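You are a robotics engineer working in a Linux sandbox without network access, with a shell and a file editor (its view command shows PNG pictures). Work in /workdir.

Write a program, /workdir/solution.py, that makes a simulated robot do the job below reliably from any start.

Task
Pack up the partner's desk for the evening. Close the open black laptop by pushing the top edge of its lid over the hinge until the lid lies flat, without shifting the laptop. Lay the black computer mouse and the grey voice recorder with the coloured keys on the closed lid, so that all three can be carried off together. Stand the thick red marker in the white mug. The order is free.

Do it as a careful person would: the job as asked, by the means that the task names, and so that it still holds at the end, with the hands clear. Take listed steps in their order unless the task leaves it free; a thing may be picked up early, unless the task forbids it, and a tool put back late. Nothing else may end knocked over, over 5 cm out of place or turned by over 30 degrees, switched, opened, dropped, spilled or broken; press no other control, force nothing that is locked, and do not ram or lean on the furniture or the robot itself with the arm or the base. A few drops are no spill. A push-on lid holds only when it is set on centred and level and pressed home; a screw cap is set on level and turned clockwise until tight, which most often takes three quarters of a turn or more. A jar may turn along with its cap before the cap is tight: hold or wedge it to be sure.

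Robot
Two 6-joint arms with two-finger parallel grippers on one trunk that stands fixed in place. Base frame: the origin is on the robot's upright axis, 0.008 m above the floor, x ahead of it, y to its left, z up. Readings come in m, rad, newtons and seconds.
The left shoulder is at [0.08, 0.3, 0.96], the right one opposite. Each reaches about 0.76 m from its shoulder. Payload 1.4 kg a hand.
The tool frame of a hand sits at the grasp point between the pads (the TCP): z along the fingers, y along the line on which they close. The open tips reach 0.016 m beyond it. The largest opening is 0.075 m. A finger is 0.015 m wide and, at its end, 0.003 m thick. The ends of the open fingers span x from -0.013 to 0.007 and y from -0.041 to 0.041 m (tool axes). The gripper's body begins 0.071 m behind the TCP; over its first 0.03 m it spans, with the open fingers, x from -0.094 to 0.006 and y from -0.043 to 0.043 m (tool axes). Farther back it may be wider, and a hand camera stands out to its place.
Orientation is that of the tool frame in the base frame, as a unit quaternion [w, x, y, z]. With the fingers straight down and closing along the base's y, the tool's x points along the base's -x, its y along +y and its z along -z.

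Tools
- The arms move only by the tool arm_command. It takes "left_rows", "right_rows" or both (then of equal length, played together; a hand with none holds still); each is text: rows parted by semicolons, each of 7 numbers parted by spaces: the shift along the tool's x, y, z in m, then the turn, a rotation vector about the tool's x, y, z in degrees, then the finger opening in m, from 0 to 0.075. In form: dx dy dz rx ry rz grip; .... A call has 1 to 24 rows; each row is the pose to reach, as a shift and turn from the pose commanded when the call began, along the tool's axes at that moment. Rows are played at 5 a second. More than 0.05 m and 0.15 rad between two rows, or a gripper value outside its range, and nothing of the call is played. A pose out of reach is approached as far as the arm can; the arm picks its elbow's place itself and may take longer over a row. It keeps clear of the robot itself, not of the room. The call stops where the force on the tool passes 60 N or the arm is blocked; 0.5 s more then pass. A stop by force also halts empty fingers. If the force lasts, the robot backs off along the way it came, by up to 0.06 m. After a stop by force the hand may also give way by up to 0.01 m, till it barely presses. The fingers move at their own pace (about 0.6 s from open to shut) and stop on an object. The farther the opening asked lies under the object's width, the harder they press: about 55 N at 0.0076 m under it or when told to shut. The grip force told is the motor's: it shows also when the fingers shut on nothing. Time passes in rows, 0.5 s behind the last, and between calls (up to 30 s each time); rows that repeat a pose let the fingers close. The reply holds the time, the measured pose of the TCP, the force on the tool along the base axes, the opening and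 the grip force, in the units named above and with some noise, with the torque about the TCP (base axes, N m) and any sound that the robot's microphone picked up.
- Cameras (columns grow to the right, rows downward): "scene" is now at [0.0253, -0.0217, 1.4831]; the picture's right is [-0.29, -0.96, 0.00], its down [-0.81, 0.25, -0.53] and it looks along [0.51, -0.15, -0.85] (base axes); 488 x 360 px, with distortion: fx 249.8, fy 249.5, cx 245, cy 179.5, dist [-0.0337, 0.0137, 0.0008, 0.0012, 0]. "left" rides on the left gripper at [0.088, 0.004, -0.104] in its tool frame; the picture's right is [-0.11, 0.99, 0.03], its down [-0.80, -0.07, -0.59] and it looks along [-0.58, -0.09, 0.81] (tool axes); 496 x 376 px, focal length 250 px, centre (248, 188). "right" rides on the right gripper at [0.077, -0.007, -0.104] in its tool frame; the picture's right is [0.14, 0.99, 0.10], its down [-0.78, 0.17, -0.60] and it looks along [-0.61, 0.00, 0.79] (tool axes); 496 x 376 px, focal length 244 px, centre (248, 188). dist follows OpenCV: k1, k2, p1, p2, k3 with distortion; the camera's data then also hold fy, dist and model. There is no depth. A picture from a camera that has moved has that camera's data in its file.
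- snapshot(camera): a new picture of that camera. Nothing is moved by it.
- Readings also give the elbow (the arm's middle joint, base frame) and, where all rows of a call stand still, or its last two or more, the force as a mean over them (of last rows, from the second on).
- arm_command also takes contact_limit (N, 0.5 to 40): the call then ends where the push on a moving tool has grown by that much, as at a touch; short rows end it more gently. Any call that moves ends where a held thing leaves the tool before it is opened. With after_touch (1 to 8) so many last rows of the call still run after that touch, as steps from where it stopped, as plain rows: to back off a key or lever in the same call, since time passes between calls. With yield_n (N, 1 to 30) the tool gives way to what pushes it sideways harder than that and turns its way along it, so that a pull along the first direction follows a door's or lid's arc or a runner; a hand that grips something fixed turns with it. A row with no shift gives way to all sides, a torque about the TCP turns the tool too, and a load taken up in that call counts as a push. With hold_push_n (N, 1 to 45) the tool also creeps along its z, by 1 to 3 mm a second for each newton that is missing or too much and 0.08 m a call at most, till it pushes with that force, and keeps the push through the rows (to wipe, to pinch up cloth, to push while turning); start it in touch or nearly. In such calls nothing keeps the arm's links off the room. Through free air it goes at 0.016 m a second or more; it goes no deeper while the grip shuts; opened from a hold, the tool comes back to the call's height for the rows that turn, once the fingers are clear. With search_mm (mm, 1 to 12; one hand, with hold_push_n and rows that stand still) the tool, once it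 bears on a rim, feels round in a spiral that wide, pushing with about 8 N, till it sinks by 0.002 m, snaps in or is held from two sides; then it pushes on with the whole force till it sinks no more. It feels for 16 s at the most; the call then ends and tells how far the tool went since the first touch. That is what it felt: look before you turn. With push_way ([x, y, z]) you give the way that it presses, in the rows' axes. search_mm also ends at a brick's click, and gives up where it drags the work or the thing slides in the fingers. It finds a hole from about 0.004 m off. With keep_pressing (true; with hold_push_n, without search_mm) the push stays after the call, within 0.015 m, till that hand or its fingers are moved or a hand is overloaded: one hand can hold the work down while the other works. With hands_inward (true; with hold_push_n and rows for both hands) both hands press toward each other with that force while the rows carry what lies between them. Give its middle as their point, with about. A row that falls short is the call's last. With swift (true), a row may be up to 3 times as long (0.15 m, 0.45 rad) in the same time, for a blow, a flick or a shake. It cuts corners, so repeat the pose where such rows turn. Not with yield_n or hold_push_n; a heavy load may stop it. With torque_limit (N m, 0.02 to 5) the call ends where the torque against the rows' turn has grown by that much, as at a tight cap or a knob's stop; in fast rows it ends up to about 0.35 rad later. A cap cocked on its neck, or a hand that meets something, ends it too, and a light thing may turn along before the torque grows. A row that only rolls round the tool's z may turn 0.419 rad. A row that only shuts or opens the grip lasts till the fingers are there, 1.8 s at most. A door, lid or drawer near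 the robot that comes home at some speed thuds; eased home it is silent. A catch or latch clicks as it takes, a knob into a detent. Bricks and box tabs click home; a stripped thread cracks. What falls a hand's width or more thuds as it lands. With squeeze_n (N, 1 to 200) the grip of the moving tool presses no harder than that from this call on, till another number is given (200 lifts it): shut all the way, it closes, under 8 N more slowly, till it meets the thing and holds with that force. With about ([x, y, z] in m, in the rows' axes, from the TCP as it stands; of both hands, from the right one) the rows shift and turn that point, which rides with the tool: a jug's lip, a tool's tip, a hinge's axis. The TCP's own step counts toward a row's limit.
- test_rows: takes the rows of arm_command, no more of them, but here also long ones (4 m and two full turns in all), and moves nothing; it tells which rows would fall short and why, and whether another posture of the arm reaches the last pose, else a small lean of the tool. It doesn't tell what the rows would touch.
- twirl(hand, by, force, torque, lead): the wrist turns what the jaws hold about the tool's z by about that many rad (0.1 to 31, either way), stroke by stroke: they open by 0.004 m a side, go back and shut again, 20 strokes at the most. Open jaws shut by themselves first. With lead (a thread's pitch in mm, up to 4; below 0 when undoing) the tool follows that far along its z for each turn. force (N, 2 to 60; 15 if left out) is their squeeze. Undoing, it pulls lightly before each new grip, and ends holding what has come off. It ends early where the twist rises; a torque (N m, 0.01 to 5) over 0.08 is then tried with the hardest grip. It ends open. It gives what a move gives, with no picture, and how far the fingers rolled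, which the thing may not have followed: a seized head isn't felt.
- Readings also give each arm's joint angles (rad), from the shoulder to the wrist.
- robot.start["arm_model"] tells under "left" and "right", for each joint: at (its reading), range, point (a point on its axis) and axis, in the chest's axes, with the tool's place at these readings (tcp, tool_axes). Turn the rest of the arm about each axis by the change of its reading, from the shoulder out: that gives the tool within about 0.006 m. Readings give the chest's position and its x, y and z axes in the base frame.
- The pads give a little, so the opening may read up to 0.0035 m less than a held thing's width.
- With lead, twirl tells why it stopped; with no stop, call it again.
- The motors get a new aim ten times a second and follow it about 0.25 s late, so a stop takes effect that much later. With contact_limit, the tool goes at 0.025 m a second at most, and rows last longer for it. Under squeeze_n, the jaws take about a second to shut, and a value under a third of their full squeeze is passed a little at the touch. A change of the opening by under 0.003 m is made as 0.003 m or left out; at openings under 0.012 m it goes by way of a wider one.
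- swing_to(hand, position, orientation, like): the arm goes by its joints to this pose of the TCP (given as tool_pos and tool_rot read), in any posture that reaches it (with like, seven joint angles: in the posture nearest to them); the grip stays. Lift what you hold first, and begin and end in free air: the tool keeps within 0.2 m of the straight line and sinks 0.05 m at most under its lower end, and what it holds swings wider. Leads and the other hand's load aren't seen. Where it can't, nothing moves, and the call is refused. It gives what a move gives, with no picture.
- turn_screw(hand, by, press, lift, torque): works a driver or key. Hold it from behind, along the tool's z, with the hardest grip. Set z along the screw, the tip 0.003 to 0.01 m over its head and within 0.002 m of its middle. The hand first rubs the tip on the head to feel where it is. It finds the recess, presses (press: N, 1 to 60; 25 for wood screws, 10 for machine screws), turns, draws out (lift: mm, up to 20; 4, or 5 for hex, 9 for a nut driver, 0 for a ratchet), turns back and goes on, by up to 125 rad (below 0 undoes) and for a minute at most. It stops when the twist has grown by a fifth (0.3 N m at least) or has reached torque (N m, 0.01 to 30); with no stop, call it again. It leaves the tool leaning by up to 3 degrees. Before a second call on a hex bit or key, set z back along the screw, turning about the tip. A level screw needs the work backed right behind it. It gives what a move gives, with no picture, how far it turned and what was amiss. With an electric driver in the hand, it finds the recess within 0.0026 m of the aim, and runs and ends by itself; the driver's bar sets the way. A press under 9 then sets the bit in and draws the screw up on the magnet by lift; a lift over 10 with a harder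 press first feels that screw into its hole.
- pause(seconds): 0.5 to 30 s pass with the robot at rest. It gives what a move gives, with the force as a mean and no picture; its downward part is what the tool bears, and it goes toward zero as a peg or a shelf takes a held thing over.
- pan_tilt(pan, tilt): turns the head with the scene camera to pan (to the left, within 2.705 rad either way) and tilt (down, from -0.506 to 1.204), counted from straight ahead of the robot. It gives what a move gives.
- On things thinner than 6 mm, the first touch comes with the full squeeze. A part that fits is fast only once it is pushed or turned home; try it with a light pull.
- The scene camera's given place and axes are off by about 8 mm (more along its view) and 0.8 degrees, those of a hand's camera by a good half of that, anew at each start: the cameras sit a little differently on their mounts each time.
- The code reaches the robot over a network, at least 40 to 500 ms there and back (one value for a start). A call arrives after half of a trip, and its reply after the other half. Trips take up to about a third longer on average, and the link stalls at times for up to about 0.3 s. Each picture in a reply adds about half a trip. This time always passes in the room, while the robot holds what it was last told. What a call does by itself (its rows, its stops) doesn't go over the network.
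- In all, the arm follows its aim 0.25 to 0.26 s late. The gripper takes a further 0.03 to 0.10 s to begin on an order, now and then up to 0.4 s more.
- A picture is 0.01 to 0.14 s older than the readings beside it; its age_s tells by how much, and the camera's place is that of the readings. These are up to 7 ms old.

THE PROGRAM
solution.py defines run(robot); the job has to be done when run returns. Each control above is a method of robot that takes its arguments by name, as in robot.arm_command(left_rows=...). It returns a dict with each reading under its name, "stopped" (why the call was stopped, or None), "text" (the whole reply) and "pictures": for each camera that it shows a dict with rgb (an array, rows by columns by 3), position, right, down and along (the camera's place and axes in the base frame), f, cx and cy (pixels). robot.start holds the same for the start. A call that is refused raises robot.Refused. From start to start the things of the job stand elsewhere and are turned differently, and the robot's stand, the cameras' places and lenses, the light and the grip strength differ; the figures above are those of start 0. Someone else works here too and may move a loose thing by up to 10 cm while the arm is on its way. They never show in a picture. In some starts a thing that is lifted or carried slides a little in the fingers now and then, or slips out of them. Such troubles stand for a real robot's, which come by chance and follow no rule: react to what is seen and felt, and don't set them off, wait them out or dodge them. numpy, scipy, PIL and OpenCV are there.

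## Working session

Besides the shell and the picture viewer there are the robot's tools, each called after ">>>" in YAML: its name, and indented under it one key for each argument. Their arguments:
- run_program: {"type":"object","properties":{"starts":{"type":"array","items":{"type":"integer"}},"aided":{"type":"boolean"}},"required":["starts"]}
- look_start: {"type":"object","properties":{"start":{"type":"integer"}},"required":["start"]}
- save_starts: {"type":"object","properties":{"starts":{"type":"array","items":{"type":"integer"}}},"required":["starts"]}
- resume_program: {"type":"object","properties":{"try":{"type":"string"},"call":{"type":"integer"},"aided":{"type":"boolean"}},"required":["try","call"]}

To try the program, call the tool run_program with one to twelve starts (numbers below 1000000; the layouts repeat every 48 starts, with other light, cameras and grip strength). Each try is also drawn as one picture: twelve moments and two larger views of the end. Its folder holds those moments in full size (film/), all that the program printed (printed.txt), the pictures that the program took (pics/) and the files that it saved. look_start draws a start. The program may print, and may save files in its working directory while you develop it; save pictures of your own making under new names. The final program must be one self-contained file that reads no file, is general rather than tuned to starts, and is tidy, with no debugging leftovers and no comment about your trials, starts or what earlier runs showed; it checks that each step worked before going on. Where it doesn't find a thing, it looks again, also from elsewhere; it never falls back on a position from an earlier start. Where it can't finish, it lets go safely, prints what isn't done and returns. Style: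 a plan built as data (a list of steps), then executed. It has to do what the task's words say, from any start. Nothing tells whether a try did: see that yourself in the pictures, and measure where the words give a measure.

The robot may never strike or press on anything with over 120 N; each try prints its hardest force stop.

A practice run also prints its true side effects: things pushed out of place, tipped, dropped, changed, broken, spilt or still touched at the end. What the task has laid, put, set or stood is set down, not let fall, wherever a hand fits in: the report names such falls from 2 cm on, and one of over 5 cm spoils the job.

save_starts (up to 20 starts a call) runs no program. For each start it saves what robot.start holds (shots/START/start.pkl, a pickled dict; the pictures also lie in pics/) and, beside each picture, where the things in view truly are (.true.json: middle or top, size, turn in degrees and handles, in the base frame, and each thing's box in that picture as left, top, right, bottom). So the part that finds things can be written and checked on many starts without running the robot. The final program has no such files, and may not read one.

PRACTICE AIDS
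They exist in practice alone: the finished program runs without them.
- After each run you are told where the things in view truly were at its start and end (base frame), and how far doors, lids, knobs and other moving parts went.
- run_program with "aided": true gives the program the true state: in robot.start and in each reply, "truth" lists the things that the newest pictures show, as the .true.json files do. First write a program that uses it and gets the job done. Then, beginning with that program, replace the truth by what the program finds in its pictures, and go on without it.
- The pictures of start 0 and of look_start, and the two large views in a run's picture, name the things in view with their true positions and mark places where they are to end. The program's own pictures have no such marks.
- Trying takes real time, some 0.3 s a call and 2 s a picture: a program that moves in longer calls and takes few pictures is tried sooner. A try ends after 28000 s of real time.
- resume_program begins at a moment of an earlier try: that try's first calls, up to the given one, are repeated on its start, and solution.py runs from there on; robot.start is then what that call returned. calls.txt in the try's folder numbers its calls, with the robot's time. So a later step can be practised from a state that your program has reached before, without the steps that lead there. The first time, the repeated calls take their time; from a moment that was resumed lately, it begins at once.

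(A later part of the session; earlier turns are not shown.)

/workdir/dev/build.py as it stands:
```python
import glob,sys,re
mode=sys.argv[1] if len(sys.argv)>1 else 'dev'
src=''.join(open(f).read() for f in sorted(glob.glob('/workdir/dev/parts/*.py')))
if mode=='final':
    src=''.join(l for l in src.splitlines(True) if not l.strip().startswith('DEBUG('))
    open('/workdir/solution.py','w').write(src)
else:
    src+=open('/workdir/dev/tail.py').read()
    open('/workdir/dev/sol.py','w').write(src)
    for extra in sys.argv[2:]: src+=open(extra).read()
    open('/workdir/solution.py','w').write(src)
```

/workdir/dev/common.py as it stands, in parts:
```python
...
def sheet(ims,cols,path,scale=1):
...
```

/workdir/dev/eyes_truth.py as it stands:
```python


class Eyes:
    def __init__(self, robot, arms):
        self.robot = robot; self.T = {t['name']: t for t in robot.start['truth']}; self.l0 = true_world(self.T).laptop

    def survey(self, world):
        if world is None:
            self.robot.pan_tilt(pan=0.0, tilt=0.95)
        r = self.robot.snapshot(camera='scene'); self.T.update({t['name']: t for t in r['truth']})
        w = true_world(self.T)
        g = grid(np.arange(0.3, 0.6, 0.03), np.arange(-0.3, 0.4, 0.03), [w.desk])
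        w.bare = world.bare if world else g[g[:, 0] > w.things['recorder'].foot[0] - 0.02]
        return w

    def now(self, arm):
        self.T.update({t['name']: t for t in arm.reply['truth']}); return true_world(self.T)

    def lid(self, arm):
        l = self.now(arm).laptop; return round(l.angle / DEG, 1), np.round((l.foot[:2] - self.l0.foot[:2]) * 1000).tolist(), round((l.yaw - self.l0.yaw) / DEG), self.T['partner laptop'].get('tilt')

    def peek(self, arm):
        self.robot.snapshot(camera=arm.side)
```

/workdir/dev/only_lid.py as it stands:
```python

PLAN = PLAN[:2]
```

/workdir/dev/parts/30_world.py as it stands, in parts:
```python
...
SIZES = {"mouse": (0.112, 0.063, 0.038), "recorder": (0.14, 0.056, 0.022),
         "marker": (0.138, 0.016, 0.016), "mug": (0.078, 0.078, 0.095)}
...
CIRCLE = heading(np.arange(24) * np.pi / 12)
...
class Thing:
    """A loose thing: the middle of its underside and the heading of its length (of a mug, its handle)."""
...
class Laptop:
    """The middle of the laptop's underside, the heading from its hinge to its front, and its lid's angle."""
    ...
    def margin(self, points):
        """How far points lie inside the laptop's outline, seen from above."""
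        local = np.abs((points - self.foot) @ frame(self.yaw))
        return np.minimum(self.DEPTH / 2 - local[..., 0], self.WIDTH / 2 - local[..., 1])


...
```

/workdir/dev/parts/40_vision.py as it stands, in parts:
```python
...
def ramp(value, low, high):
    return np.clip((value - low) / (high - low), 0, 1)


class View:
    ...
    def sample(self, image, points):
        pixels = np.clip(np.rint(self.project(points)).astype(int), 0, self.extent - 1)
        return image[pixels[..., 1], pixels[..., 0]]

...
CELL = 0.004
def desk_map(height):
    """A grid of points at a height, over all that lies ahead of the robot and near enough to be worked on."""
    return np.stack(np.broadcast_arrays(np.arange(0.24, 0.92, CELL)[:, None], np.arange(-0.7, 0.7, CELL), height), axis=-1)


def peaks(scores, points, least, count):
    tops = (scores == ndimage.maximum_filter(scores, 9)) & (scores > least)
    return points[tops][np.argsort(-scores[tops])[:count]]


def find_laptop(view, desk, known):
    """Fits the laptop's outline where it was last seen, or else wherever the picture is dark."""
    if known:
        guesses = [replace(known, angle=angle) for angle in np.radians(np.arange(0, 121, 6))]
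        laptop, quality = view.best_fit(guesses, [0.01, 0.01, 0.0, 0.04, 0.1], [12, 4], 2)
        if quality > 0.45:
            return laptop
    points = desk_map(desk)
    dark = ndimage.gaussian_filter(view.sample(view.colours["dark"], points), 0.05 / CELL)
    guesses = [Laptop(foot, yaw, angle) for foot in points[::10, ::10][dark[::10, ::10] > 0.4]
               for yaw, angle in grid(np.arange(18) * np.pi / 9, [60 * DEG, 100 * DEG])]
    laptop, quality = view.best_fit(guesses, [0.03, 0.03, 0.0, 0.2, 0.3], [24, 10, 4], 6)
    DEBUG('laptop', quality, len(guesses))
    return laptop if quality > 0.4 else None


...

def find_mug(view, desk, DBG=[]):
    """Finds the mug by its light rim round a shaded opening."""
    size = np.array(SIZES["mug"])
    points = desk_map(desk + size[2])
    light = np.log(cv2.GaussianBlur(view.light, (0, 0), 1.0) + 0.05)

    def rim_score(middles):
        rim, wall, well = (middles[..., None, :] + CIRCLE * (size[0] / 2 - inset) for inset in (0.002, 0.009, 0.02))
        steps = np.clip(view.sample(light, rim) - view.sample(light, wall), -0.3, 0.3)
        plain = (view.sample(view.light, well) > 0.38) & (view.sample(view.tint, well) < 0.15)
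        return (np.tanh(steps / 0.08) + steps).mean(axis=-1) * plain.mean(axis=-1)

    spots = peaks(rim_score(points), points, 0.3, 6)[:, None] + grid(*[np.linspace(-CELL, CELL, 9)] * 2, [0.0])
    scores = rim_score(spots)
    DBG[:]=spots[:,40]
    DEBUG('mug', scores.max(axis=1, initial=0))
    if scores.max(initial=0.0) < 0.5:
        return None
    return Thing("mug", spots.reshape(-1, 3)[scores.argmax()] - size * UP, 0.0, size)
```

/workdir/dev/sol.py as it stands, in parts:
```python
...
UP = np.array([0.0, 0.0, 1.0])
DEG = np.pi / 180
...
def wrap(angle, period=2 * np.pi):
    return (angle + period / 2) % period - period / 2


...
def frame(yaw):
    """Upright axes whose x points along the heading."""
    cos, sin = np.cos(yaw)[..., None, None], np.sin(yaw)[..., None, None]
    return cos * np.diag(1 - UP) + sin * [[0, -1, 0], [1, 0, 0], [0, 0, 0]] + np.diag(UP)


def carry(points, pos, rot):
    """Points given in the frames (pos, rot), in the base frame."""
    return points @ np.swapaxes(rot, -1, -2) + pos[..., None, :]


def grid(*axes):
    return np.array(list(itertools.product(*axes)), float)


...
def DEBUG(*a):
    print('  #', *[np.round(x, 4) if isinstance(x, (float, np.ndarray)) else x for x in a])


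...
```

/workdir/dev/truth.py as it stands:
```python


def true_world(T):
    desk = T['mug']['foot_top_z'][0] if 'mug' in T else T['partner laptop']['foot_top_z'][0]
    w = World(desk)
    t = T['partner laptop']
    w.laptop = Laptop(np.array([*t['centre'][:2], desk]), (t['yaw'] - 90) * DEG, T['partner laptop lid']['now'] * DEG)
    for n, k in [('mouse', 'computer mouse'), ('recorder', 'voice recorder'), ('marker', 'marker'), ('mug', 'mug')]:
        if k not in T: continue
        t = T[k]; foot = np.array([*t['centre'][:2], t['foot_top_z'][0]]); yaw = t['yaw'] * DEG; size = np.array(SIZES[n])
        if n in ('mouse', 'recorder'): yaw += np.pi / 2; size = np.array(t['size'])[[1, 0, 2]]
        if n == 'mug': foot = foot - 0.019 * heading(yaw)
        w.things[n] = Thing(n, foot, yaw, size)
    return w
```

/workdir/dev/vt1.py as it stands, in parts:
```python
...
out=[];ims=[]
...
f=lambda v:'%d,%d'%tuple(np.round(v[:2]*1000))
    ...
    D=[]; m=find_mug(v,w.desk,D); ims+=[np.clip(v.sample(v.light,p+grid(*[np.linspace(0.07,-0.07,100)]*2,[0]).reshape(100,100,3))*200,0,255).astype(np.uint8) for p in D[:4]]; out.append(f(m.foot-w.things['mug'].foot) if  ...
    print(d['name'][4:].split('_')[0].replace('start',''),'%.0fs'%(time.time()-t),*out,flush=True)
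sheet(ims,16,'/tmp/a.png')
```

View /tmp/a.png

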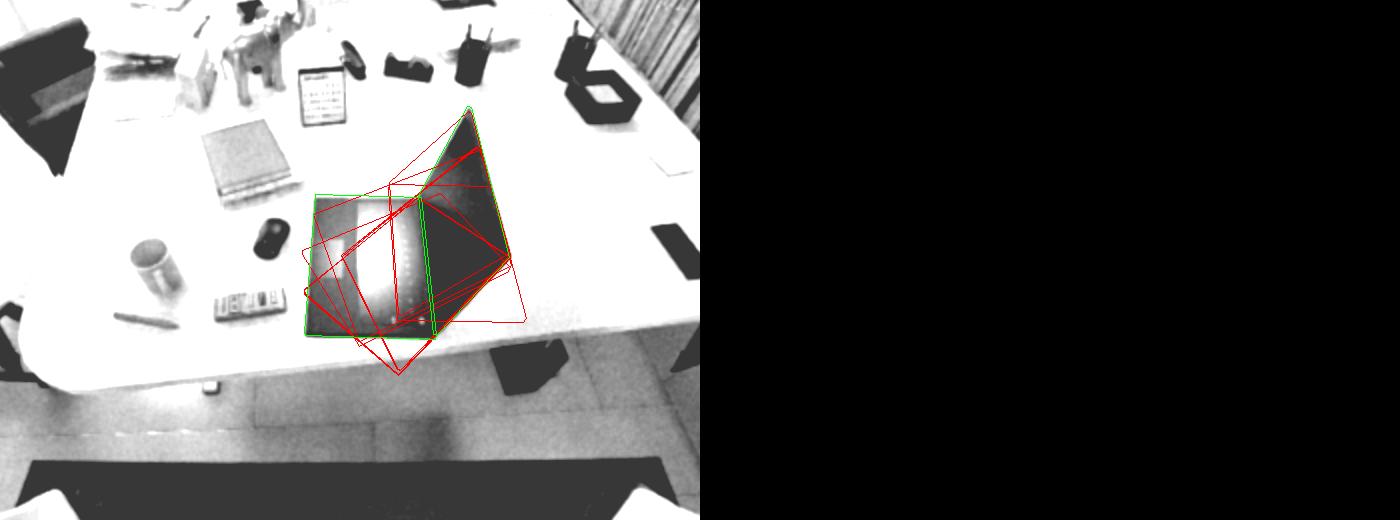

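```bash
cd /workdir/dev && python3 - <<'EOF'
p='parts/40_vision.py'; s=open(p).read()
s=s.replace('''points), 0.05 / CELL)
    guesses = [Laptop(foot, yaw, angle) for foot in points[::10, ::10][dark[::10, ::10] > 0.4]''','''points), 0.1 / CELL, mode="constant")
    guesses = [Laptop(foot, yaw, angle) for foot in points[::10, ::10][dark[::10, ::10] > 0.25]''')
a=s.index("def find_mug")
s=s[:a]+'''def find_mug(view, desk, allowed):
    """Finds the mug by its light rim round a smooth, shaded opening, and its handle as a line beside it."""
    size = np.array(SIZES["mug"])
    points = desk_map(desk + size[2])
    light = np.log(cv2.GaussianBlur(view.light, (0, 0), 1.0) + 0.05)

    def rim_score(middles):
        rim, wall, well = (middles[..., None, :] + CIRCLE * (size[0] / 2 - inset) for inset in (0.002, 0.009, 0.02))
        steps = np.tanh((view.sample(light, rim) - view.sample(light, wall)) / 0.09)
        shades = view.sample(light, well)
        plain = (shades > -1.0) & (np.abs(shades - np.roll(shades, 1, axis=-1)) < 0.09) & (view.sample(view.tint, well) < 0.15)
        return steps.mean(axis=-1) * ramp(plain.mean(axis=-1), 0.2, 0.75)

    spots = peaks(rim_score(points) * allowed(points), points, 0.25, 6)
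    spots = spots[:, None] + grid(*[np.linspace(-CELL, CELL, 9)] * 2, [0.0])
    scores = rim_score(spots)
    DEBUG('mug', np.sort(scores.max(axis=1, initial=0))[::-1])
    if scores.max(initial=0.0) < 0.45:
        return None
    foot = spots.reshape(-1, 3)[scores.argmax()] - size * UP
    yaws, bend = np.radians(np.arange(0, 360, 10)), np.linspace(-1.2, 1.2, 13)
    handle = np.column_stack([0.04 + 0.031 * np.cos(bend), 0 * bend, 0.05 + 0.031 * np.sin(bend)])
    edges = np.minimum(ndimage.gaussian_gradient_magnitude(light, 1.0), 0.03)
    clean = ndimage.maximum_filter(np.maximum(view.tint / 0.2, view.colours["dark"] / 0.8), 9) < 1
    marks = view.sample(cv2.GaussianBlur(edges, (0, 0), 2.0) * clean, carry(handle, foot, frame(yaws)))
    return Thing("mug", foot, yaws[np.sqrt(marks).sum(axis=1).argmax()], size)
'''
open(p,'w').write(s)
s=open('vt1.py').read()
a=s.index("D=[];"); b=s.index("    print(d['name']")
s=s[:a]+"m=find_mug(v,w.desk,lambda p:w.laptop.margin(p)<0); out.append(f(m.foot-w.things['mug'].foot)+' %.0f/%.0f'%(wrap(m.yaw-w.things['mug'].yaw)/DEG,w.things['mug'].yaw/DEG) if m else 'none')\n"+s[b:].replace("sheet(ims,16,'/tmp/a.png')\n","")
open('vt1.py','w').write(s)
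EOF
python3 build.py dev truth.py eyes_truth.py only_lid.py; python3 vt1.py | awk -F'|' '{print $1 "|" $5}'
```

```text
2 3s (0.58 9900.00) L 17,0 1.0 1.0 | (0.85 0.75) -239,-147 -148/138
4 3s (0.63 9468.00) L -9,8 -0.3 -1.8 | (0.95 0.67) -7,11 2/178
6 3s (0.51 9288.00) L 6,15 -0.3 -2.9 | (0.92 0.85) 5,18 -42/92
10 3s (0.65 9000.00) L 2,-7 -1.1 1.0 | (0.99 0.80) 6,2 -7/107
19 3s (0.63 10152.00) L 14,-8 0.7 1.1 | (0.98 0.72) 22,1 -3/-17
33 3s (0.60 8388.00) L 1,-21 -0.6 0.9 | (0.95 0.76) 13,-14 97/-107
3 3s (0.68 9396.00) L -11,-15 0.6 1.0 | (0.96 0.65) -12,-8 -93/63
8 3s (0.61 8496.00) L -6,14 -0.8 -1.8 | (0.93 0.71) -3,14 -18/78
16 3s (0.61 7812.00) L -6,-12 0.5 -3.4 | (0.99 0.59) -10,-12 0/110
52 3s (0.69 9504.00) L -1,-2 0.1 -0.3 | (0.99 0.79) -1,2 172/178
0 3s (0.54 12708.00) L -6,-9 -0.6 -1.6 | (0.99 0.84) -5,-9 -1/171
1 2s (0.54 6696.00) L 5,-12 -0.3 -3.1 | (0.98 0.70) -4,-15 179/-179
7 3s (0.59 7668.00) L -3,-20 -1.2 -1.8 | (1.00 0.77) 0,-17 7/63
9 3s (0.60 8388.00) L 7,-16 -0.9 -1.5 | (0.99 0.75) 1,-12 30/-150
15 2s (0.53 7380.00) L -6,9 1.3 1.2 | (0.98 0.74) -11,10 32/28
```

```bash
cd /workdir/dev; wc -l parts/*.py *.py; cat parts/10_geometry.py parts/20_arm.py
```

```text
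   148 parts/10_geometry.py
   200 parts/20_arm.py
   128 parts/30_world.py
   179 parts/40_vision.py
   415 parts/50_planning.py
   217 parts/60_steps.py
    18 blocked.py
    11 build.py
    19 collect.py
    46 common.py
    39 exp1.py
    18 exp2.py
    29 exp_fric.py
    35 exp_fric2.py
    33 exp_fric3.py
    23 eyes_truth.py
    27 feas.py
     7 feas_lid.py
     9 force.py
     9 holdlog.py
   102 kin.py
     9 lidlog.py
     2 only_lid.py
    18 shape.py
  1323 sol.py
    22 stiff.py
     6 t1.py
    36 tail.py
    14 truth.py
    11 vdata.py
    19 vt1.py
    23 vt2.py
  3195 total
"""Packs up the desk: shuts the laptop, lays the mouse and the recorder on it, stands the marker in the mug."""

import itertools
from dataclasses import dataclass, field, replace

import cv2
import numpy as np
from scipy import ndimage
from scipy.interpolate import interp1d
from scipy.optimize import minimize
from scipy.spatial.transform import Rotation

UP = np.array([0.0, 0.0, 1.0])
DEG = np.pi / 180


class Setback(Exception):
    """A step did not go as meant; it may be tried again after a new look."""


# ---------------------------------------------------------------- geometry


def unit(v):
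    v = np.asarray(v, float)
    return v / np.maximum(np.linalg.norm(v, axis=-1, keepdims=True), 1e-12)


def dot(a, b):
    return np.sum(a * b, axis=-1)


def wrap(angle, period=2 * np.pi):
    return (angle + period / 2) % period - period / 2


def heading(angle):
    angle = np.asarray(angle, float)
    return np.stack([np.cos(angle), np.sin(angle), np.zeros_like(angle)], axis=-1)


def turn(vector):
    return Rotation.from_rotvec(vector).as_matrix()


def turn_vector(matrix):
    return Rotation.from_matrix(matrix).as_rotvec()


def frame(yaw):
    """Upright axes whose x points along the heading."""
    cos, sin = np.cos(yaw)[..., None, None], np.sin(yaw)[..., None, None]
    return cos * np.diag(1 - UP) + sin * [[0, -1, 0], [1, 0, 0], [0, 0, 0]] + np.diag(UP)


def carry(points, pos, rot):
    """Points given in the frames (pos, rot), in the base frame."""
    return points @ np.swapaxes(rot, -1, -2) + pos[..., None, :]


def grid(*axes):
    return np.array(list(itertools.product(*axes)), float)


def shortfall(value, least, ample):
    """A cost: nothing above ample, rising to one at least, and prohibitive below that."""
    return np.where(value < least, np.inf, np.clip((ample - value) / (ample - least), 0, 1) ** 2)


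class Kinematics:
    """Closed-form model of one arm: a yaw joint, three pitch joints, a sideways joint and a roll."""

    MOVING = [0, 1, 3, 4, 5, 6]

    def __init__(self, model, chest):
        point = np.array(model["point"])[self.MOVING] + chest
        axis = np.array(model["axis"])[self.MOVING]
        tcp, rot = np.array(model["tcp"]) + chest, np.array(model["tool_axes"]).T
        wrist = point[5] + axis[5] * dot(point[4] - point[5], axis[5])
        self.base = np.array([point[0, 0], point[0, 1], point[1, 2]])
        self.offset = np.linalg.norm(point[1] - self.base)
        self.links = [np.linalg.norm(b - a) for a, b in zip(point[1:4], [point[2], point[3], wrist])]
        self.wrist_in_tool = rot.T @ (wrist - tcp)
        angles = self.solve(tcp, rot)[0]
        across = heading(angles[0] + np.pi / 2)
        own_axes = [UP, across, across, across, unit(np.cross(across, rot[:, 2])), rot[:, 2]]
        self.sign = np.sign(dot(axis, np.array(own_axes)))
        self.zero = np.array(model["at"])[self.MOVING] - self.sign * angles
        ends = (np.array(model["range"])[self.MOVING] - self.zero[:, None]) * self.sign[:, None]
        self.low, self.high = ends.min(axis=1), ends.max(axis=1)

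    def solve(self, pos, rot):
        """Angles for tool poses, and the length that the arm has to spare."""
        upper, fore, neck = self.links
        wrist = pos + rot @ self.wrist_in_tool - self.base
        yaw = np.arctan2(wrist[..., 1], wrist[..., 0])
        out, across = heading(yaw), heading(yaw + np.pi / 2)
        z = rot[..., 2]
        side = -np.arcsin(np.clip(dot(z, across), -1, 1))
        pitch = np.arctan2(-z[..., 2], dot(z, out))
        side_axis = unit(np.cross(across, z))
        roll = np.arctan2(-dot(side_axis, rot[..., 1]), dot(side_axis, rot[..., 0]))
        r = np.hypot(wrist[..., 0], wrist[..., 1]) - self.offset - neck * np.cos(pitch)
        h = wrist[..., 2] + neck * np.sin(pitch)
        span = np.hypot(r, h)
        elbow = np.arccos(np.clip((span ** 2 - upper ** 2 - fore ** 2) / (2 * upper * fore), -1, 1))
        shoulder = -np.arctan2(h, r) - np.arctan2(fore * np.sin(elbow), upper + fore * np.cos(elbow))
        angles = np.stack([yaw, shoulder, elbow, wrap(pitch - shoulder - elbow), side, roll], axis=-1)
        return angles, upper + fore - span

    def chain(self, angles):
        """Shoulder, elbow, last pitch joint and wrist point."""
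        out = heading(angles[..., 0])
        points = [self.base + self.offset * out]
        pitches = np.cumsum(angles[..., 1:4], axis=-1)
        for k, length in enumerate(self.links):
            pitch = pitches[..., k, None]
            points.append(points[-1] + length * (np.cos(pitch) * out - np.sin(pitch) * UP))
        return np.stack(points, axis=-2)

    def pose(self, angles):
        chain = self.chain(angles)
        neck = unit(chain[..., 3, :] - chain[..., 2, :])
        across = heading(angles[..., 0] + np.pi / 2)
        side, roll = angles[..., 4, None], angles[..., 5, None]
        z = np.cos(side) * neck - np.sin(side) * across
        side_axis = np.cross(across, neck)
        x = np.cos(roll) * side_axis + np.sin(roll) * np.cross(z, side_axis)
        rot = np.stack([x, np.cross(z, x), z], axis=-1)
        return chain[..., 3, :] - rot @ self.wrist_in_tool, rot

    def levers(self, angles):
        """How the tool moves with each joint (m per rad), and the joints' axes."""
        chain, (pos, rot) = self.chain(angles), self.pose(angles)
        across = heading(angles[..., 0] + np.pi / 2)
        side_axis = np.cross(across, unit(chain[..., 3, :] - chain[..., 2, :]))
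        axes = np.stack([UP + 0 * across, across, across, across, side_axis, rot[..., 2]], axis=-2)
        points = chain[..., [0, 0, 1, 2, 3, 3], :]
        points[..., 0, :] = self.base
        return np.cross(axes, pos[..., None, :] - points), axes

    def from_readings(self, readings):
        return (np.array(readings)[self.MOVING] - self.zero) * self.sign

    def to_readings(self, angles):
        readings = np.zeros(7)
        readings[self.MOVING] = self.zero + self.sign * angles
        return readings


# ---------------------------------------------------------------- the arms

OPEN = 0.075
TIP = np.array([0.0, 0.0, 0.016])
FINGERS_DOWN = np.diag([-1.0, 1.0, -1.0])
FINGER_FRONT = 0.006
# Sections of a finger from its tip to its root: z, the x of its back, its thickness.
FINGER = np.array([[0.016, -0.006, 0.003], [0.0, -0.015, 0.007], [-0.02, -0.032, 0.012],
                   [-0.038, -0.058, 0.02], [-0.052, -0.094, 0.024], [-0.071, -0.094, 0.024]])
# The part of each joint's friction that is taken up in advance when the joint reverses (rad).
SLACK = np.array([0.003, 0.008, 0.008, 0.004, 0.004, 0.004])
# The torque with which each joint pulls toward its aim (N m per rad).
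STIFFNESS = np.array([80.0, 80.0, 80.0, 10.0, 10.0, 10.0])
# How far the tool may lag behind its aim before the arm counts as blocked (m, rad).
MOST_LAG, MOST_SWING = 0.205, 0.545


def finger_points(opening, sections=FINGER):
    return np.vstack([grid(np.linspace(back, FINGER_FRONT, 2 + int(-back / 0.035)),
                           [-opening / 2 - thickness, opening / 2 + thickness], [z])
                      for z, back, thickness in sections])


class Arm:
    """One arm: its readings, the pose it was last told to take, its shape and its moves."""

    def __init__(self, robot, side):
        self.robot, self.side, self.reply, self.other = robot, side, robot.start, None
        self.kin = Kinematics(robot.start["arm_model"][side], np.array(robot.start["chest position"]))
        self.aim = self.angles
        self.way = np.zeros(6)
        self.grip = OPEN
        self.lens = self.rot.T @ (robot.start["pictures"][side]["position"] - self.pos)
        self.rest = np.array([0.7 * np.sign(self.kin.base[1]), -1.9, 1.85, 1.35, 0.0, 0.0])

    @property
    def pos(self):
        return np.array(self.reply[self.side + "_tool_pos"])

    @property
    def rot(self):
        return Rotation.from_quat(np.roll(self.reply[self.side + "_tool_rot"], -1)).as_matrix()

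    @property
    def width(self):
        return self.reply[self.side + "_width"]

    @property
    def angles(self):
        return self.kin.solve(self.pos, self.rot)[0]

    @property
    def push(self):
        """The force with which the tool pushes, told by how far the joints lag behind their aim."""
        levers = self.kin.levers(self.angles)[0] / (STIFFNESS * SLACK)[:, None]
        return np.linalg.lstsq(levers, (self.aim - self.angles) / SLACK, rcond=None)[0]

    @property
    def stiffness(self):
        """The force for each metre that the tool is kept from its aim."""
        levers = self.kin.levers(self.angles)[0]
        return np.linalg.inv(levers.T / STIFFNESS @ levers + 0.001 * np.eye(3))

    def spheres(self, angles, opening):
        """Middles and radii of spheres that cover the fingers, hand, camera, wrist and forearm."""
        pos, rot = self.kin.pose(angles)
        _, elbow, knuckle, wrist = np.moveaxis(self.kin.chain(angles), -2, 0)
        motor = np.array([self.kin.wrist_in_tool[0], 0.0, -0.12])
        camera = self.lens + [0.005, 0.0, -0.008]
        crest = wrist - 0.04 * np.cross(heading(angles[..., 0] + np.pi / 2), unit(wrist - knuckle))
        forearm = [elbow + share * (knuckle - elbow) for share in (0.25, 0.5, 0.75, 1.0)]
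        parts = [(carry(finger_points(opening), pos, rot), 0.0),
                 (carry(grid([-0.09, -0.044, 0.002], [-0.04, 0.0, 0.04], [-0.075, -0.1]), pos, rot), 0.004),
                 (carry(np.linspace(motor, camera, 6)[2:5], pos, rot), 0.005),
                 (carry(camera[None], pos, rot), 0.016),
                 (carry(motor[None], pos, rot), 0.032),
                 (np.stack([wrist, crest] + forearm, axis=-2), 0.04)]
        return (np.concatenate([points for points, _ in parts], axis=-2),
                np.concatenate([np.full(points.shape[-2], radius) for points, radius in parts]))

    def solids(self):
        """The hand and forearm as they stand, with a margin."""
        points, radii = self.spheres(self.angles, self.width)
        stout = radii > 0.01
        return [Solid(point, np.eye(3), radius * UP, radius)
                for point, radius in zip([self.pos, *points[stout]], np.r_[0.02, radii[stout]] + 0.02)]

    def most_force(self, angles, ways):
        """The greatest force that the joints can give along each way (last but one axis)."""
        levers, axes = self.kin.levers(angles)
        lags = ways @ np.swapaxes(levers, -1, -2) / STIFFNESS
        shift, swing = np.linalg.norm([lags @ levers, lags @ axes], axis=-1)
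        room = np.where(lags > 0, (self.kin.high - angles)[..., None, :], (angles - self.kin.low)[..., None, :])
        to_stop = (np.abs(lags) / np.maximum(room - 0.02, 0.001)).max(axis=-1)
        return np.minimum(1 / np.max([shift / MOST_LAG, swing / MOST_SWING, to_stop], axis=0), 36.0)

    def strain(self, pos, rot):
        """Angles for tool poses, and a cost that grows toward the ends of the reach and of the joints."""
        angles, spare = self.kin.solve(pos, rot)
        room = np.minimum(angles - self.kin.low, self.kin.high - angles)
        room[..., 4] -= 0.2
        return angles, 2 * shortfall(spare, 0.002, 0.025) + 2 * shortfall(room.min(axis=-1), 0.05, 0.25)

    def within_reach(self, pos, rot):
        """Angles for tool poses, each drawn in toward the shoulder as far as it needs."""
        for _ in range(3):
            angles, spare = self.kin.solve(pos, rot)
            pos = pos - heading(angles[..., 0]) * np.maximum(0.001 - spare, 0)[..., None]
        return np.clip(self.kin.solve(pos, rot)[0], self.kin.low + 0.02, self.kin.high - 0.02)

    def rows(self, postures):
        start, axes = self.kin.pose(self.aim)
        pos, rot = self.kin.pose(postures)
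        table = np.column_stack([(pos - start) @ axes, turn_vector(axes.T @ rot) / DEG, np.full(len(pos), self.grip)])
        return "; ".join(" ".join(f"{value:.5f}" for value in row) for row in table)

    def follow(self, postures, pace=0.04, **options):
        """Moves through the postures, by at most pace metres a row."""
        path = [self.aim]
        for posture in postures:
            pos, rot = self.kin.pose(np.linspace(path[-1], posture, 9))
            shift = 8 * np.linalg.norm(np.diff(pos, axis=0), axis=1).max()
            swing = 8 * np.linalg.norm(turn_vector(np.swapaxes(rot[:-1], 1, 2) @ rot[1:]), axis=1).max()
            count = 1 + int(max(shift / pace, swing / 0.11, np.abs(posture - path[-1]).max() / 0.18))
            path.extend(np.linspace(path[-1], posture, count + 1)[1:])
        for step in np.diff(path, axis=0):
            self.way = np.clip(self.way + step / SLACK, -1, 1)
        for part in np.array_split(path[1:], 1 + (len(path) - 2) // 24):
            self.reply = self.other.reply = self.robot.arm_command(**{self.side + "_rows": self.rows(part)}, **options)
            self.aim = part[-1]
            if self.reply["stopped"]:
                self.aim, self.other.aim = self.angles, self.other.angles
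                raise Setback(self.reply["stopped"])
            if "out of reach" in self.reply["text"]:
                self.anchor()
                if np.linalg.norm(self.kin.pose(part[-1])[0] - self.pos) > 0.04:
                    raise Setback(f"the {self.side} arm did not get to where it was sent")

    def glide(self, shift, pace=0.02):
        """Moves in a straight line."""
        pos, rot = self.kin.pose(self.aim)
        shares = np.linspace(0, 1, 2 + int(np.linalg.norm(shift) / pace))[1:]
        self.follow([self.within_reach(pos + share * shift, rot) for share in shares])

    def settle(self, pos, rot, tolerance=0.002, rounds=4):
        """Brings the measured pose to a pose nearby, against sag and friction."""
        goal = self.within_reach(pos, rot)
        pos, rot = self.kin.pose(goal)
        for _ in range(rounds):
            if np.linalg.norm(pos - self.pos) < tolerance and np.linalg.norm(turn_vector(rot.T @ self.rot)) < 0.02:
                return
            miss = goal - self.angles
            step = np.where(np.abs(miss) > 0.0015, miss + SLACK * (np.sign(miss) - self.way), 0.0)
            self.follow([self.within_reach(*self.kin.pose(self.aim + step))], pace=0.015)

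    def bear(self, posture, force, extra=0 * UP, pace=0.02):
        """Aims so that the tool pushes at the posture; what the arm cannot give is taken off the extra first."""
        forces = np.vstack([np.linspace(force + extra, force, 10), np.linspace(force, 0 * UP, 50)])
        pos, rot = self.kin.pose(posture + forces @ self.kin.levers(posture)[0].T / STIFFNESS)
        shift, swing = np.linalg.norm([pos - self.pos, turn_vector(self.rot.T @ rot)], axis=-1)
        for aim in self.within_reach(pos, rot)[(shift < MOST_LAG) & (swing < MOST_SWING)][::6]:
            if self.may_aim(aim):
                self.follow([aim], pace)
                return

    def may_aim(self, posture):
        return "fall short" not in self.robot.test_rows(**{self.side + "_rows": self.rows(posture[None])})["text"]

    def relax(self):
        self.follow([self.within_reach(self.pos, self.rot)])

    def set_grip(self, opening, **options):
        self.grip = opening
        self.follow([self.aim] * 3, **options)

    def anchor(self):
        """Gives the robot a known aim again, from which later rows count."""
        angles = self.within_reach(self.pos, self.rot)
        pos, rot = self.kin.pose(angles)
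        try:
            self.reply = self.robot.swing_to(hand=self.side, position=pos.tolist(),
                                             orientation=np.roll(Rotation.from_matrix(rot).as_quat(), 1).tolist(),
                                             like=self.kin.to_readings(angles).tolist())
        except self.robot.Refused:
            pass
        self.aim = angles

    def sink(self, depth):
        """Goes down step by step until the tool stops following; tells whether it did."""
        step, stalled = 0.005, 0
        self.glide(-2 * step * UP)
        for _ in range(int(depth / step) + 2):
            height = self.pos[2]
            self.glide(-step * UP)
            stalled = stalled + 1 if height - self.pos[2] < 0.3 * step else 0
            if stalled == 2:
                return True
        return False
```

```bash
cd /workdir/dev; cat parts/30_world.py parts/40_vision.py
```

```text
# ---------------------------------------------------------------- the things

# Length, width and height of each kind of thing.
SIZES = {"mouse": (0.112, 0.063, 0.038), "recorder": (0.14, 0.056, 0.022),
         "marker": (0.138, 0.016, 0.016), "mug": (0.078, 0.078, 0.095)}
CUBE = grid([-1, 1], [-1, 1], [-1, 1])
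CIRCLE = heading(np.arange(24) * np.pi / 12)
DOME = np.vstack([np.sign(CIRCLE) * np.abs(CIRCLE) ** 0.8 * width / 2 + level * UP
                  for level, width in ((0.0, 0.85), (0.25, 1.0), (0.55, 0.9), (0.8, 0.65), (1.0, 0.2))])
ROD = np.vstack([CIRCLE[::2, ::-1] * width / 2 + [along, 0.0, 0.5]
                 for along, width in ((-0.5, 0.6), (-0.42, 1.0), (0.42, 1.0), (0.5, 0.6))])
KEY = CUBE * [0.056, 0.28, 0.09] + 1.09 * UP
# The convex patches of colour by which each thing is known, in shares of its size.
PATCHES = {"mouse": {"dark": DOME}, "marker": {"red": ROD},
           "recorder": {"red": KEY - [0.03, 0.0, 0.0], "blue": KEY - [0.343, 0.0, 0.0]}}


@dataclass
class Solid:
    """A box, widened sideways by a radius."""

    middle: np.ndarray
    rot: np.ndarray
    half: np.ndarray
    radius: float = 0.0

    def distance(self, points):
        x, y, z = np.moveaxis(np.abs((points - self.middle) @ self.rot) - self.half, -1, 0)
        side = np.hypot(np.maximum(x, 0), np.maximum(y, 0)) + np.minimum(np.maximum(x, y), 0) - self.radius
        return np.hypot(np.maximum(side, 0), np.maximum(z, 0)) + np.minimum(np.maximum(side, z), 0)

    def corners(self):
        return carry(CUBE * (self.half + self.radius * (1 - UP)), self.middle, self.rot)


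TRUNK = Solid(np.array([0.0, 0.0, 0.69]), np.eye(3), np.array([0.165, 0.42, 0.2]))


def clearance(points, radii, solids):
    least = np.ones(points.shape[:-2])
    for solid in solids:
        least = np.minimum(least, (solid.distance(points) - radii).min(axis=-1))
    return least


@dataclass
class Thing:
    """A loose thing: the middle of its underside and the heading of its length (of a mug, its handle)."""

    name: str
    foot: np.ndarray
    yaw: float
    size: np.ndarray

    def solids(self):
        middle, rot = self.foot + UP * self.size[2] / 2, frame(self.yaw)
        if self.name == "mug":
            return [Solid(middle, rot, self.size * UP / 2, self.size[0] / 2),
                    Solid(middle + rot @ [0.055, 0.0, 0.005], rot, np.array([0.015, 0.0, 0.035]), 0.008)]
        radius = self.size[1] * (0.4 if self.name == "mouse" else 0.1)
        return [Solid(middle, rot, self.size / 2 - [radius, radius, 0.0], radius)]

    def underside(self):
        """Points round the underside, in the thing's own axes."""
        return grid(np.linspace(-0.5, 0.5, 5), [-0.5, 0.5], [0.0]) * self.size

    def patches(self):
        return {colour: [carry(points * self.size, self.foot, frame(self.yaw))]
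                for colour, points in PATCHES[self.name].items()}

    def varied(self, change):
        """The thing shifted, turned and grown."""
        return Thing(self.name, self.foot + change[:3], self.yaw + change[3], self.size * (1 + change[4]))


@dataclass
class Laptop:
    """The middle of the laptop's underside, the heading from its hinge to its front, and its lid's angle."""

    foot: np.ndarray
    yaw: float
    angle: float

    DEPTH, WIDTH, BASE, LID, HINGE = 0.245, 0.36, 0.015, 0.008, (-0.12, 0.0, 0.02)
    LENGTH = DEPTH / 2 - HINGE[0]
    SHUT_HEIGHT = HINGE[2] + LID / 2

    @property
    def hinge(self):
        return self.foot + frame(self.yaw) @ self.HINGE

    def lid_axes(self, angle):
        """Columns: from the hinge to the top edge, along the hinge, and out of the lid's back."""
        return frame(self.yaw) @ turn([0.0, -angle, 0.0])

    def solids(self):
        axes = self.lid_axes(self.angle)
        base, lid = np.array([[self.DEPTH, self.WIDTH, self.BASE], [self.LENGTH, self.WIDTH, self.LID]]) / 2
        return [Solid(self.foot + base * UP, frame(self.yaw), base), Solid(self.hinge + lid[0] * axes[:, 0], axes, lid)]

    def patches(self):
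        return {"dark": [solid.corners() for solid in self.solids()]}

    def varied(self, change):
        """The laptop shifted, turned and opened."""
        return Laptop(self.foot + change[:3], self.yaw + change[3], abs(self.angle + change[4]))

    def margin(self, points):
        """How far points lie inside the laptop's outline, seen from above."""
        local = np.abs((points - self.foot) @ frame(self.yaw))
        return np.minimum(self.DEPTH / 2 - local[..., 0], self.WIDTH / 2 - local[..., 1])


@dataclass
class World:
    """What is known of the desk: its height, the things on it and the middles of its bare patches."""

    desk: float
    laptop: Laptop = None
    things: dict = field(default_factory=dict)
    bare: np.ndarray = None

    def solids(self, *without):
        known = {"laptop": self.laptop, **self.things}
        return [TRUNK] + [solid for name, thing in known.items() if thing and name not in without
                          for solid in thing.solids()]


# ---------------------------------------------------------------- seeing


def ramp(value, low, high):
    return np.clip((value - low) / (high - low), 0, 1)


class View:
    """A picture with its camera; its colours are scaled so that the desk top, seen at the given points, is white."""

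    def __init__(self, picture, desk_points, zoom):
        self.origin = np.array(picture["position"], float)
        self.axes = np.array([picture[name] for name in ("right", "down", "along")], float)
        self.focus = zoom * np.array([picture["f"], picture.get("fy", picture["f"])])
        self.centre = zoom * np.array([picture["cx"], picture["cy"]]) - 0.5
        self.distortion = picture.get("dist", np.zeros(5))
        rgb = cv2.resize(picture["rgb"].astype(np.float32), None, fx=zoom, fy=zoom)
        self.extent = np.array(rgb.shape[1::-1])
        colours = self.sample(rgb, desk_points[self.shows(desk_points)])
        if len(colours) < 20:
            raise Setback("the desk is not in view")
        ranked = colours[np.argsort(colours.sum(axis=1))]
        rgb /= np.maximum(np.median(ranked[len(ranked) // 2:], axis=0), 1)
        red, green, blue = np.moveaxis(rgb, -1, 0)
        self.light, self.tint = rgb.mean(axis=-1), np.ptp(rgb, axis=-1)
        self.colours = {"dark": ramp(rgb.max(axis=-1), 0.82, 0.32),
                        "red": ramp((red - np.maximum(green, blue)) / (red + 0.2), 0.08, 0.4),
                        "blue": ramp(np.minimum(blue - red, 4 * (green - red)) / (blue + 0.2), 0.06, 0.35)}
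        self.contrasts = {}

    def project(self, points):
        local = (points - self.origin) @ self.axes.T
        flat = np.clip(local[..., :2] / np.maximum(local[..., 2:], 0.005), -3, 3)
        k1, k2, p1, p2, k3 = self.distortion
        square, skew = dot(flat, flat)[..., None], np.array([p2, p1])
        swell = 1 + square * (k1 + square * (k2 + square * k3)) + 2 * (flat @ skew)[..., None]
        return self.centre + self.focus * (flat * swell + square * skew)

    def shows(self, points):
        pixels = self.project(points)
        return ((pixels >= 0) & (pixels <= self.extent - 1)).all(axis=-1)

    def sample(self, image, points):
        pixels = np.clip(np.rint(self.project(points)).astype(int), 0, self.extent - 1)
        return image[pixels[..., 1], pixels[..., 0]]

    def scale(self, point):
        """Pixels for each metre at the point."""
        return self.focus[0] / max(dot(point - self.origin, self.axes[2]), 0.05)

    def mask(self, parts, border=0):
        """The window of the picture that convex parts appear in, and their mask within it."""
        hulls = [cv2.convexHull(np.int32(16 * self.project(points)))[:, 0] for points in parts]
        corners = np.vstack(hulls) // 16
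        low = np.clip(corners.min(axis=0) - border, 0, self.extent - 1)
        high = np.clip(corners.max(axis=0) + border + 2, low + 1, self.extent)
        mask = np.zeros((high - low)[::-1], np.float32)
        for hull in hulls:
            cv2.fillConvexPoly(mask, hull - 16 * low.astype(np.int32), 1.0, shift=4)
        return np.s_[low[1]:high[1], low[0]:high[0]], mask

    def contrast(self, colour, blur):
        if (colour, blur) not in self.contrasts:
            self.contrasts[colour, blur] = self.colours[colour] - cv2.GaussianBlur(self.colours[colour], (0, 0), blur)
        return self.contrasts[colour, blur]

    def evidence(self, thing, blur):
        """For each patch of the thing, how much its colour stands out along its outline."""
        masks = {colour: self.mask(parts) for colour, parts in thing.patches().items()}
        return np.array([np.vdot(self.contrast(colour, blur)[window], mask) for colour, (window, mask) in masks.items()])

    def ideal(self, thing, blur):
        """The evidence that a perfect picture would give."""
        masks = [self.mask(parts, 3 * blur)[1] for parts in thing.patches().values()]
        ideals = np.array([np.vdot(mask - cv2.GaussianBlur(mask, (0, 0), blur), mask) for mask in masks])
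        return np.maximum(ideals, 0.2 * ideals.max() + 1)

    def fit(self, guess, doubts, blurs):
        """Varies a guess, by about the given doubts, until its outline fits; gives it and how well each patch does."""
        free = np.diag(doubts)[np.nonzero(doubts)]
        change = np.zeros(len(free))
        for blur in blurs:
            ideal = self.ideal(guess.varied(change @ free), blur)

            def misfit(trial):
                return 0.003 * dot(trial, trial) - np.mean(self.evidence(guess.varied(trial @ free), blur) / ideal)

            simplex = change + np.eye(len(free) + 1, len(free), -1) * blur / blurs[0]
            change = minimize(misfit, change, method="Nelder-Mead",
                              options={"initial_simplex": simplex, "xatol": 0.02, "fatol": np.inf, "maxfev": 250}).x
        thing = guess.varied(change @ free)
        return thing, self.evidence(thing, blur) / ideal

    def blank(self, solids):
        """Takes solids that are accounted for out of the search for dark things."""
        window, mask = self.mask([replace(solid, half=solid.half + 0.004).corners() for solid in solids])
        self.colours["dark"][window] *= 1 - mask
        self.contrasts = {}

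    def best_fit(self, guesses, doubts, blurs, count=3):
        ranked = sorted(guesses, key=lambda guess: -self.evidence(guess, blurs[0]).min())
        fits = [self.fit(guess, doubts, blurs) for guess in ranked[:count]]
        return max(((thing, qualities.min()) for thing, qualities in fits), key=lambda fit: fit[1], default=(None, 0.0))


CELL = 0.004


def desk_map(height):
    """A grid of points at a height, over all that lies ahead of the robot and near enough to be worked on."""
    return np.stack(np.broadcast_arrays(np.arange(0.24, 0.92, CELL)[:, None], np.arange(-0.7, 0.7, CELL), height), axis=-1)


def peaks(scores, points, least, count):
    tops = (scores == ndimage.maximum_filter(scores, 9)) & (scores > least)
    return points[tops][np.argsort(-scores[tops])[:count]]


def find_laptop(view, desk, known):
    """Fits the laptop's outline where it was last seen, or else wherever the picture is dark."""
    if known:
        guesses = [replace(known, angle=angle) for angle in np.radians(np.arange(0, 121, 6))]
        laptop, quality = view.best_fit(guesses, [0.01, 0.01, 0.0, 0.04, 0.1], [12, 4], 2)
        if quality > 0.45:
            return laptop
    points = desk_map(desk)
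    dark = ndimage.gaussian_filter(view.sample(view.colours["dark"], points), 0.1 / CELL, mode="constant")
    guesses = [Laptop(foot, yaw, angle) for foot in points[::10, ::10][dark[::10, ::10] > 0.25]
               for yaw, angle in grid(np.arange(18) * np.pi / 9, [60 * DEG, 100 * DEG])]
    laptop, quality = view.best_fit(guesses, [0.03, 0.03, 0.0, 0.2, 0.3], [24, 10, 4], 6)
    DEBUG('laptop', quality, len(guesses))
    return laptop if quality > 0.4 else None


def find_thing(view, name, height, allowed):
    """Fits a coloured thing round the blobs of its colour, where the test allowed() holds; gives it and its quality."""
    size = np.array(SIZES[name])
    colour, patch = list(PATCHES[name].items())[-1]
    middle = (patch.min(axis=0) + patch.max(axis=0)) / 2 * size
    points = desk_map(height + middle[2])
    blobs, spread = view.sample(view.colours[colour], points), np.ptp(patch * size, axis=0).max() / 4 / CELL
    blobs = ndimage.gaussian_filter(blobs, spread) - ndimage.gaussian_filter(blobs, 2 * spread)
    blur = max(round(0.6 * spread * CELL * view.scale(points.mean(axis=(0, 1)))), 5)
    fits = [view.best_fit([Thing(name, spot - frame(yaw) @ middle, yaw, size) for yaw in np.arange(30) * np.pi / 15],
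                          [0.012, 0.012, 0.0, 0.2, 0.1 * (name == "mouse")], [blur, 4, 3], 1)
            for spot in peaks(blobs * allowed(points), points, 0.02, 5)]
    fits = [(thing, quality - 2 * max(abs(thing.size[0] / size[0] - 1) - 0.1, 0)) for thing, quality in fits]
    DEBUG(name, np.array(sorted(q for _, q in fits)[::-1]))
    return max(fits, key=lambda fit: fit[1], default=(None, 0.0))


def find_mug(view, desk, allowed):
    """Finds the mug by its light rim round a smooth, shaded opening, and its handle as a line beside it."""
    size = np.array(SIZES["mug"])
    points = desk_map(desk + size[2])
    light = np.log(cv2.GaussianBlur(view.light, (0, 0), 1.0) + 0.05)

    def rim_score(middles):
        rim, wall, well = (middles[..., None, :] + CIRCLE * (size[0] / 2 - inset) for inset in (0.002, 0.009, 0.02))
        steps = np.tanh((view.sample(light, rim) - view.sample(light, wall)) / 0.09)
        shades = view.sample(light, well)
        plain = (shades > -1.0) & (np.abs(shades - np.roll(shades, 1, axis=-1)) < 0.09) & (view.sample(view.tint, well) < 0.15)
        return steps.mean(axis=-1) * ramp(plain.mean(axis=-1), 0.2, 0.75)

    spots = peaks(rim_score(points) * allowed(points), points, 0.25, 6)
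    spots = spots[:, None] + grid(*[np.linspace(-CELL, CELL, 9)] * 2, [0.0])
    scores = rim_score(spots)
    DEBUG('mug', np.sort(scores.max(axis=1, initial=0))[::-1])
    if scores.max(initial=0.0) < 0.45:
        return None
    foot = spots.reshape(-1, 3)[scores.argmax()] - size * UP
    yaws, bend = np.radians(np.arange(0, 360, 10)), np.linspace(-1.2, 1.2, 13)
    handle = np.column_stack([0.04 + 0.031 * np.cos(bend), 0 * bend, 0.05 + 0.031 * np.sin(bend)])
    edges = np.minimum(ndimage.gaussian_gradient_magnitude(light, 1.0), 0.03)
    clean = ndimage.maximum_filter(np.maximum(view.tint / 0.2, view.colours["dark"] / 0.8), 9) < 1
    marks = view.sample(cv2.GaussianBlur(edges, (0, 0), 2.0) * clean, carry(handle, foot, frame(yaws)))
    return Thing("mug", foot, yaws[np.sqrt(marks).sum(axis=1).argmax()], size)
```

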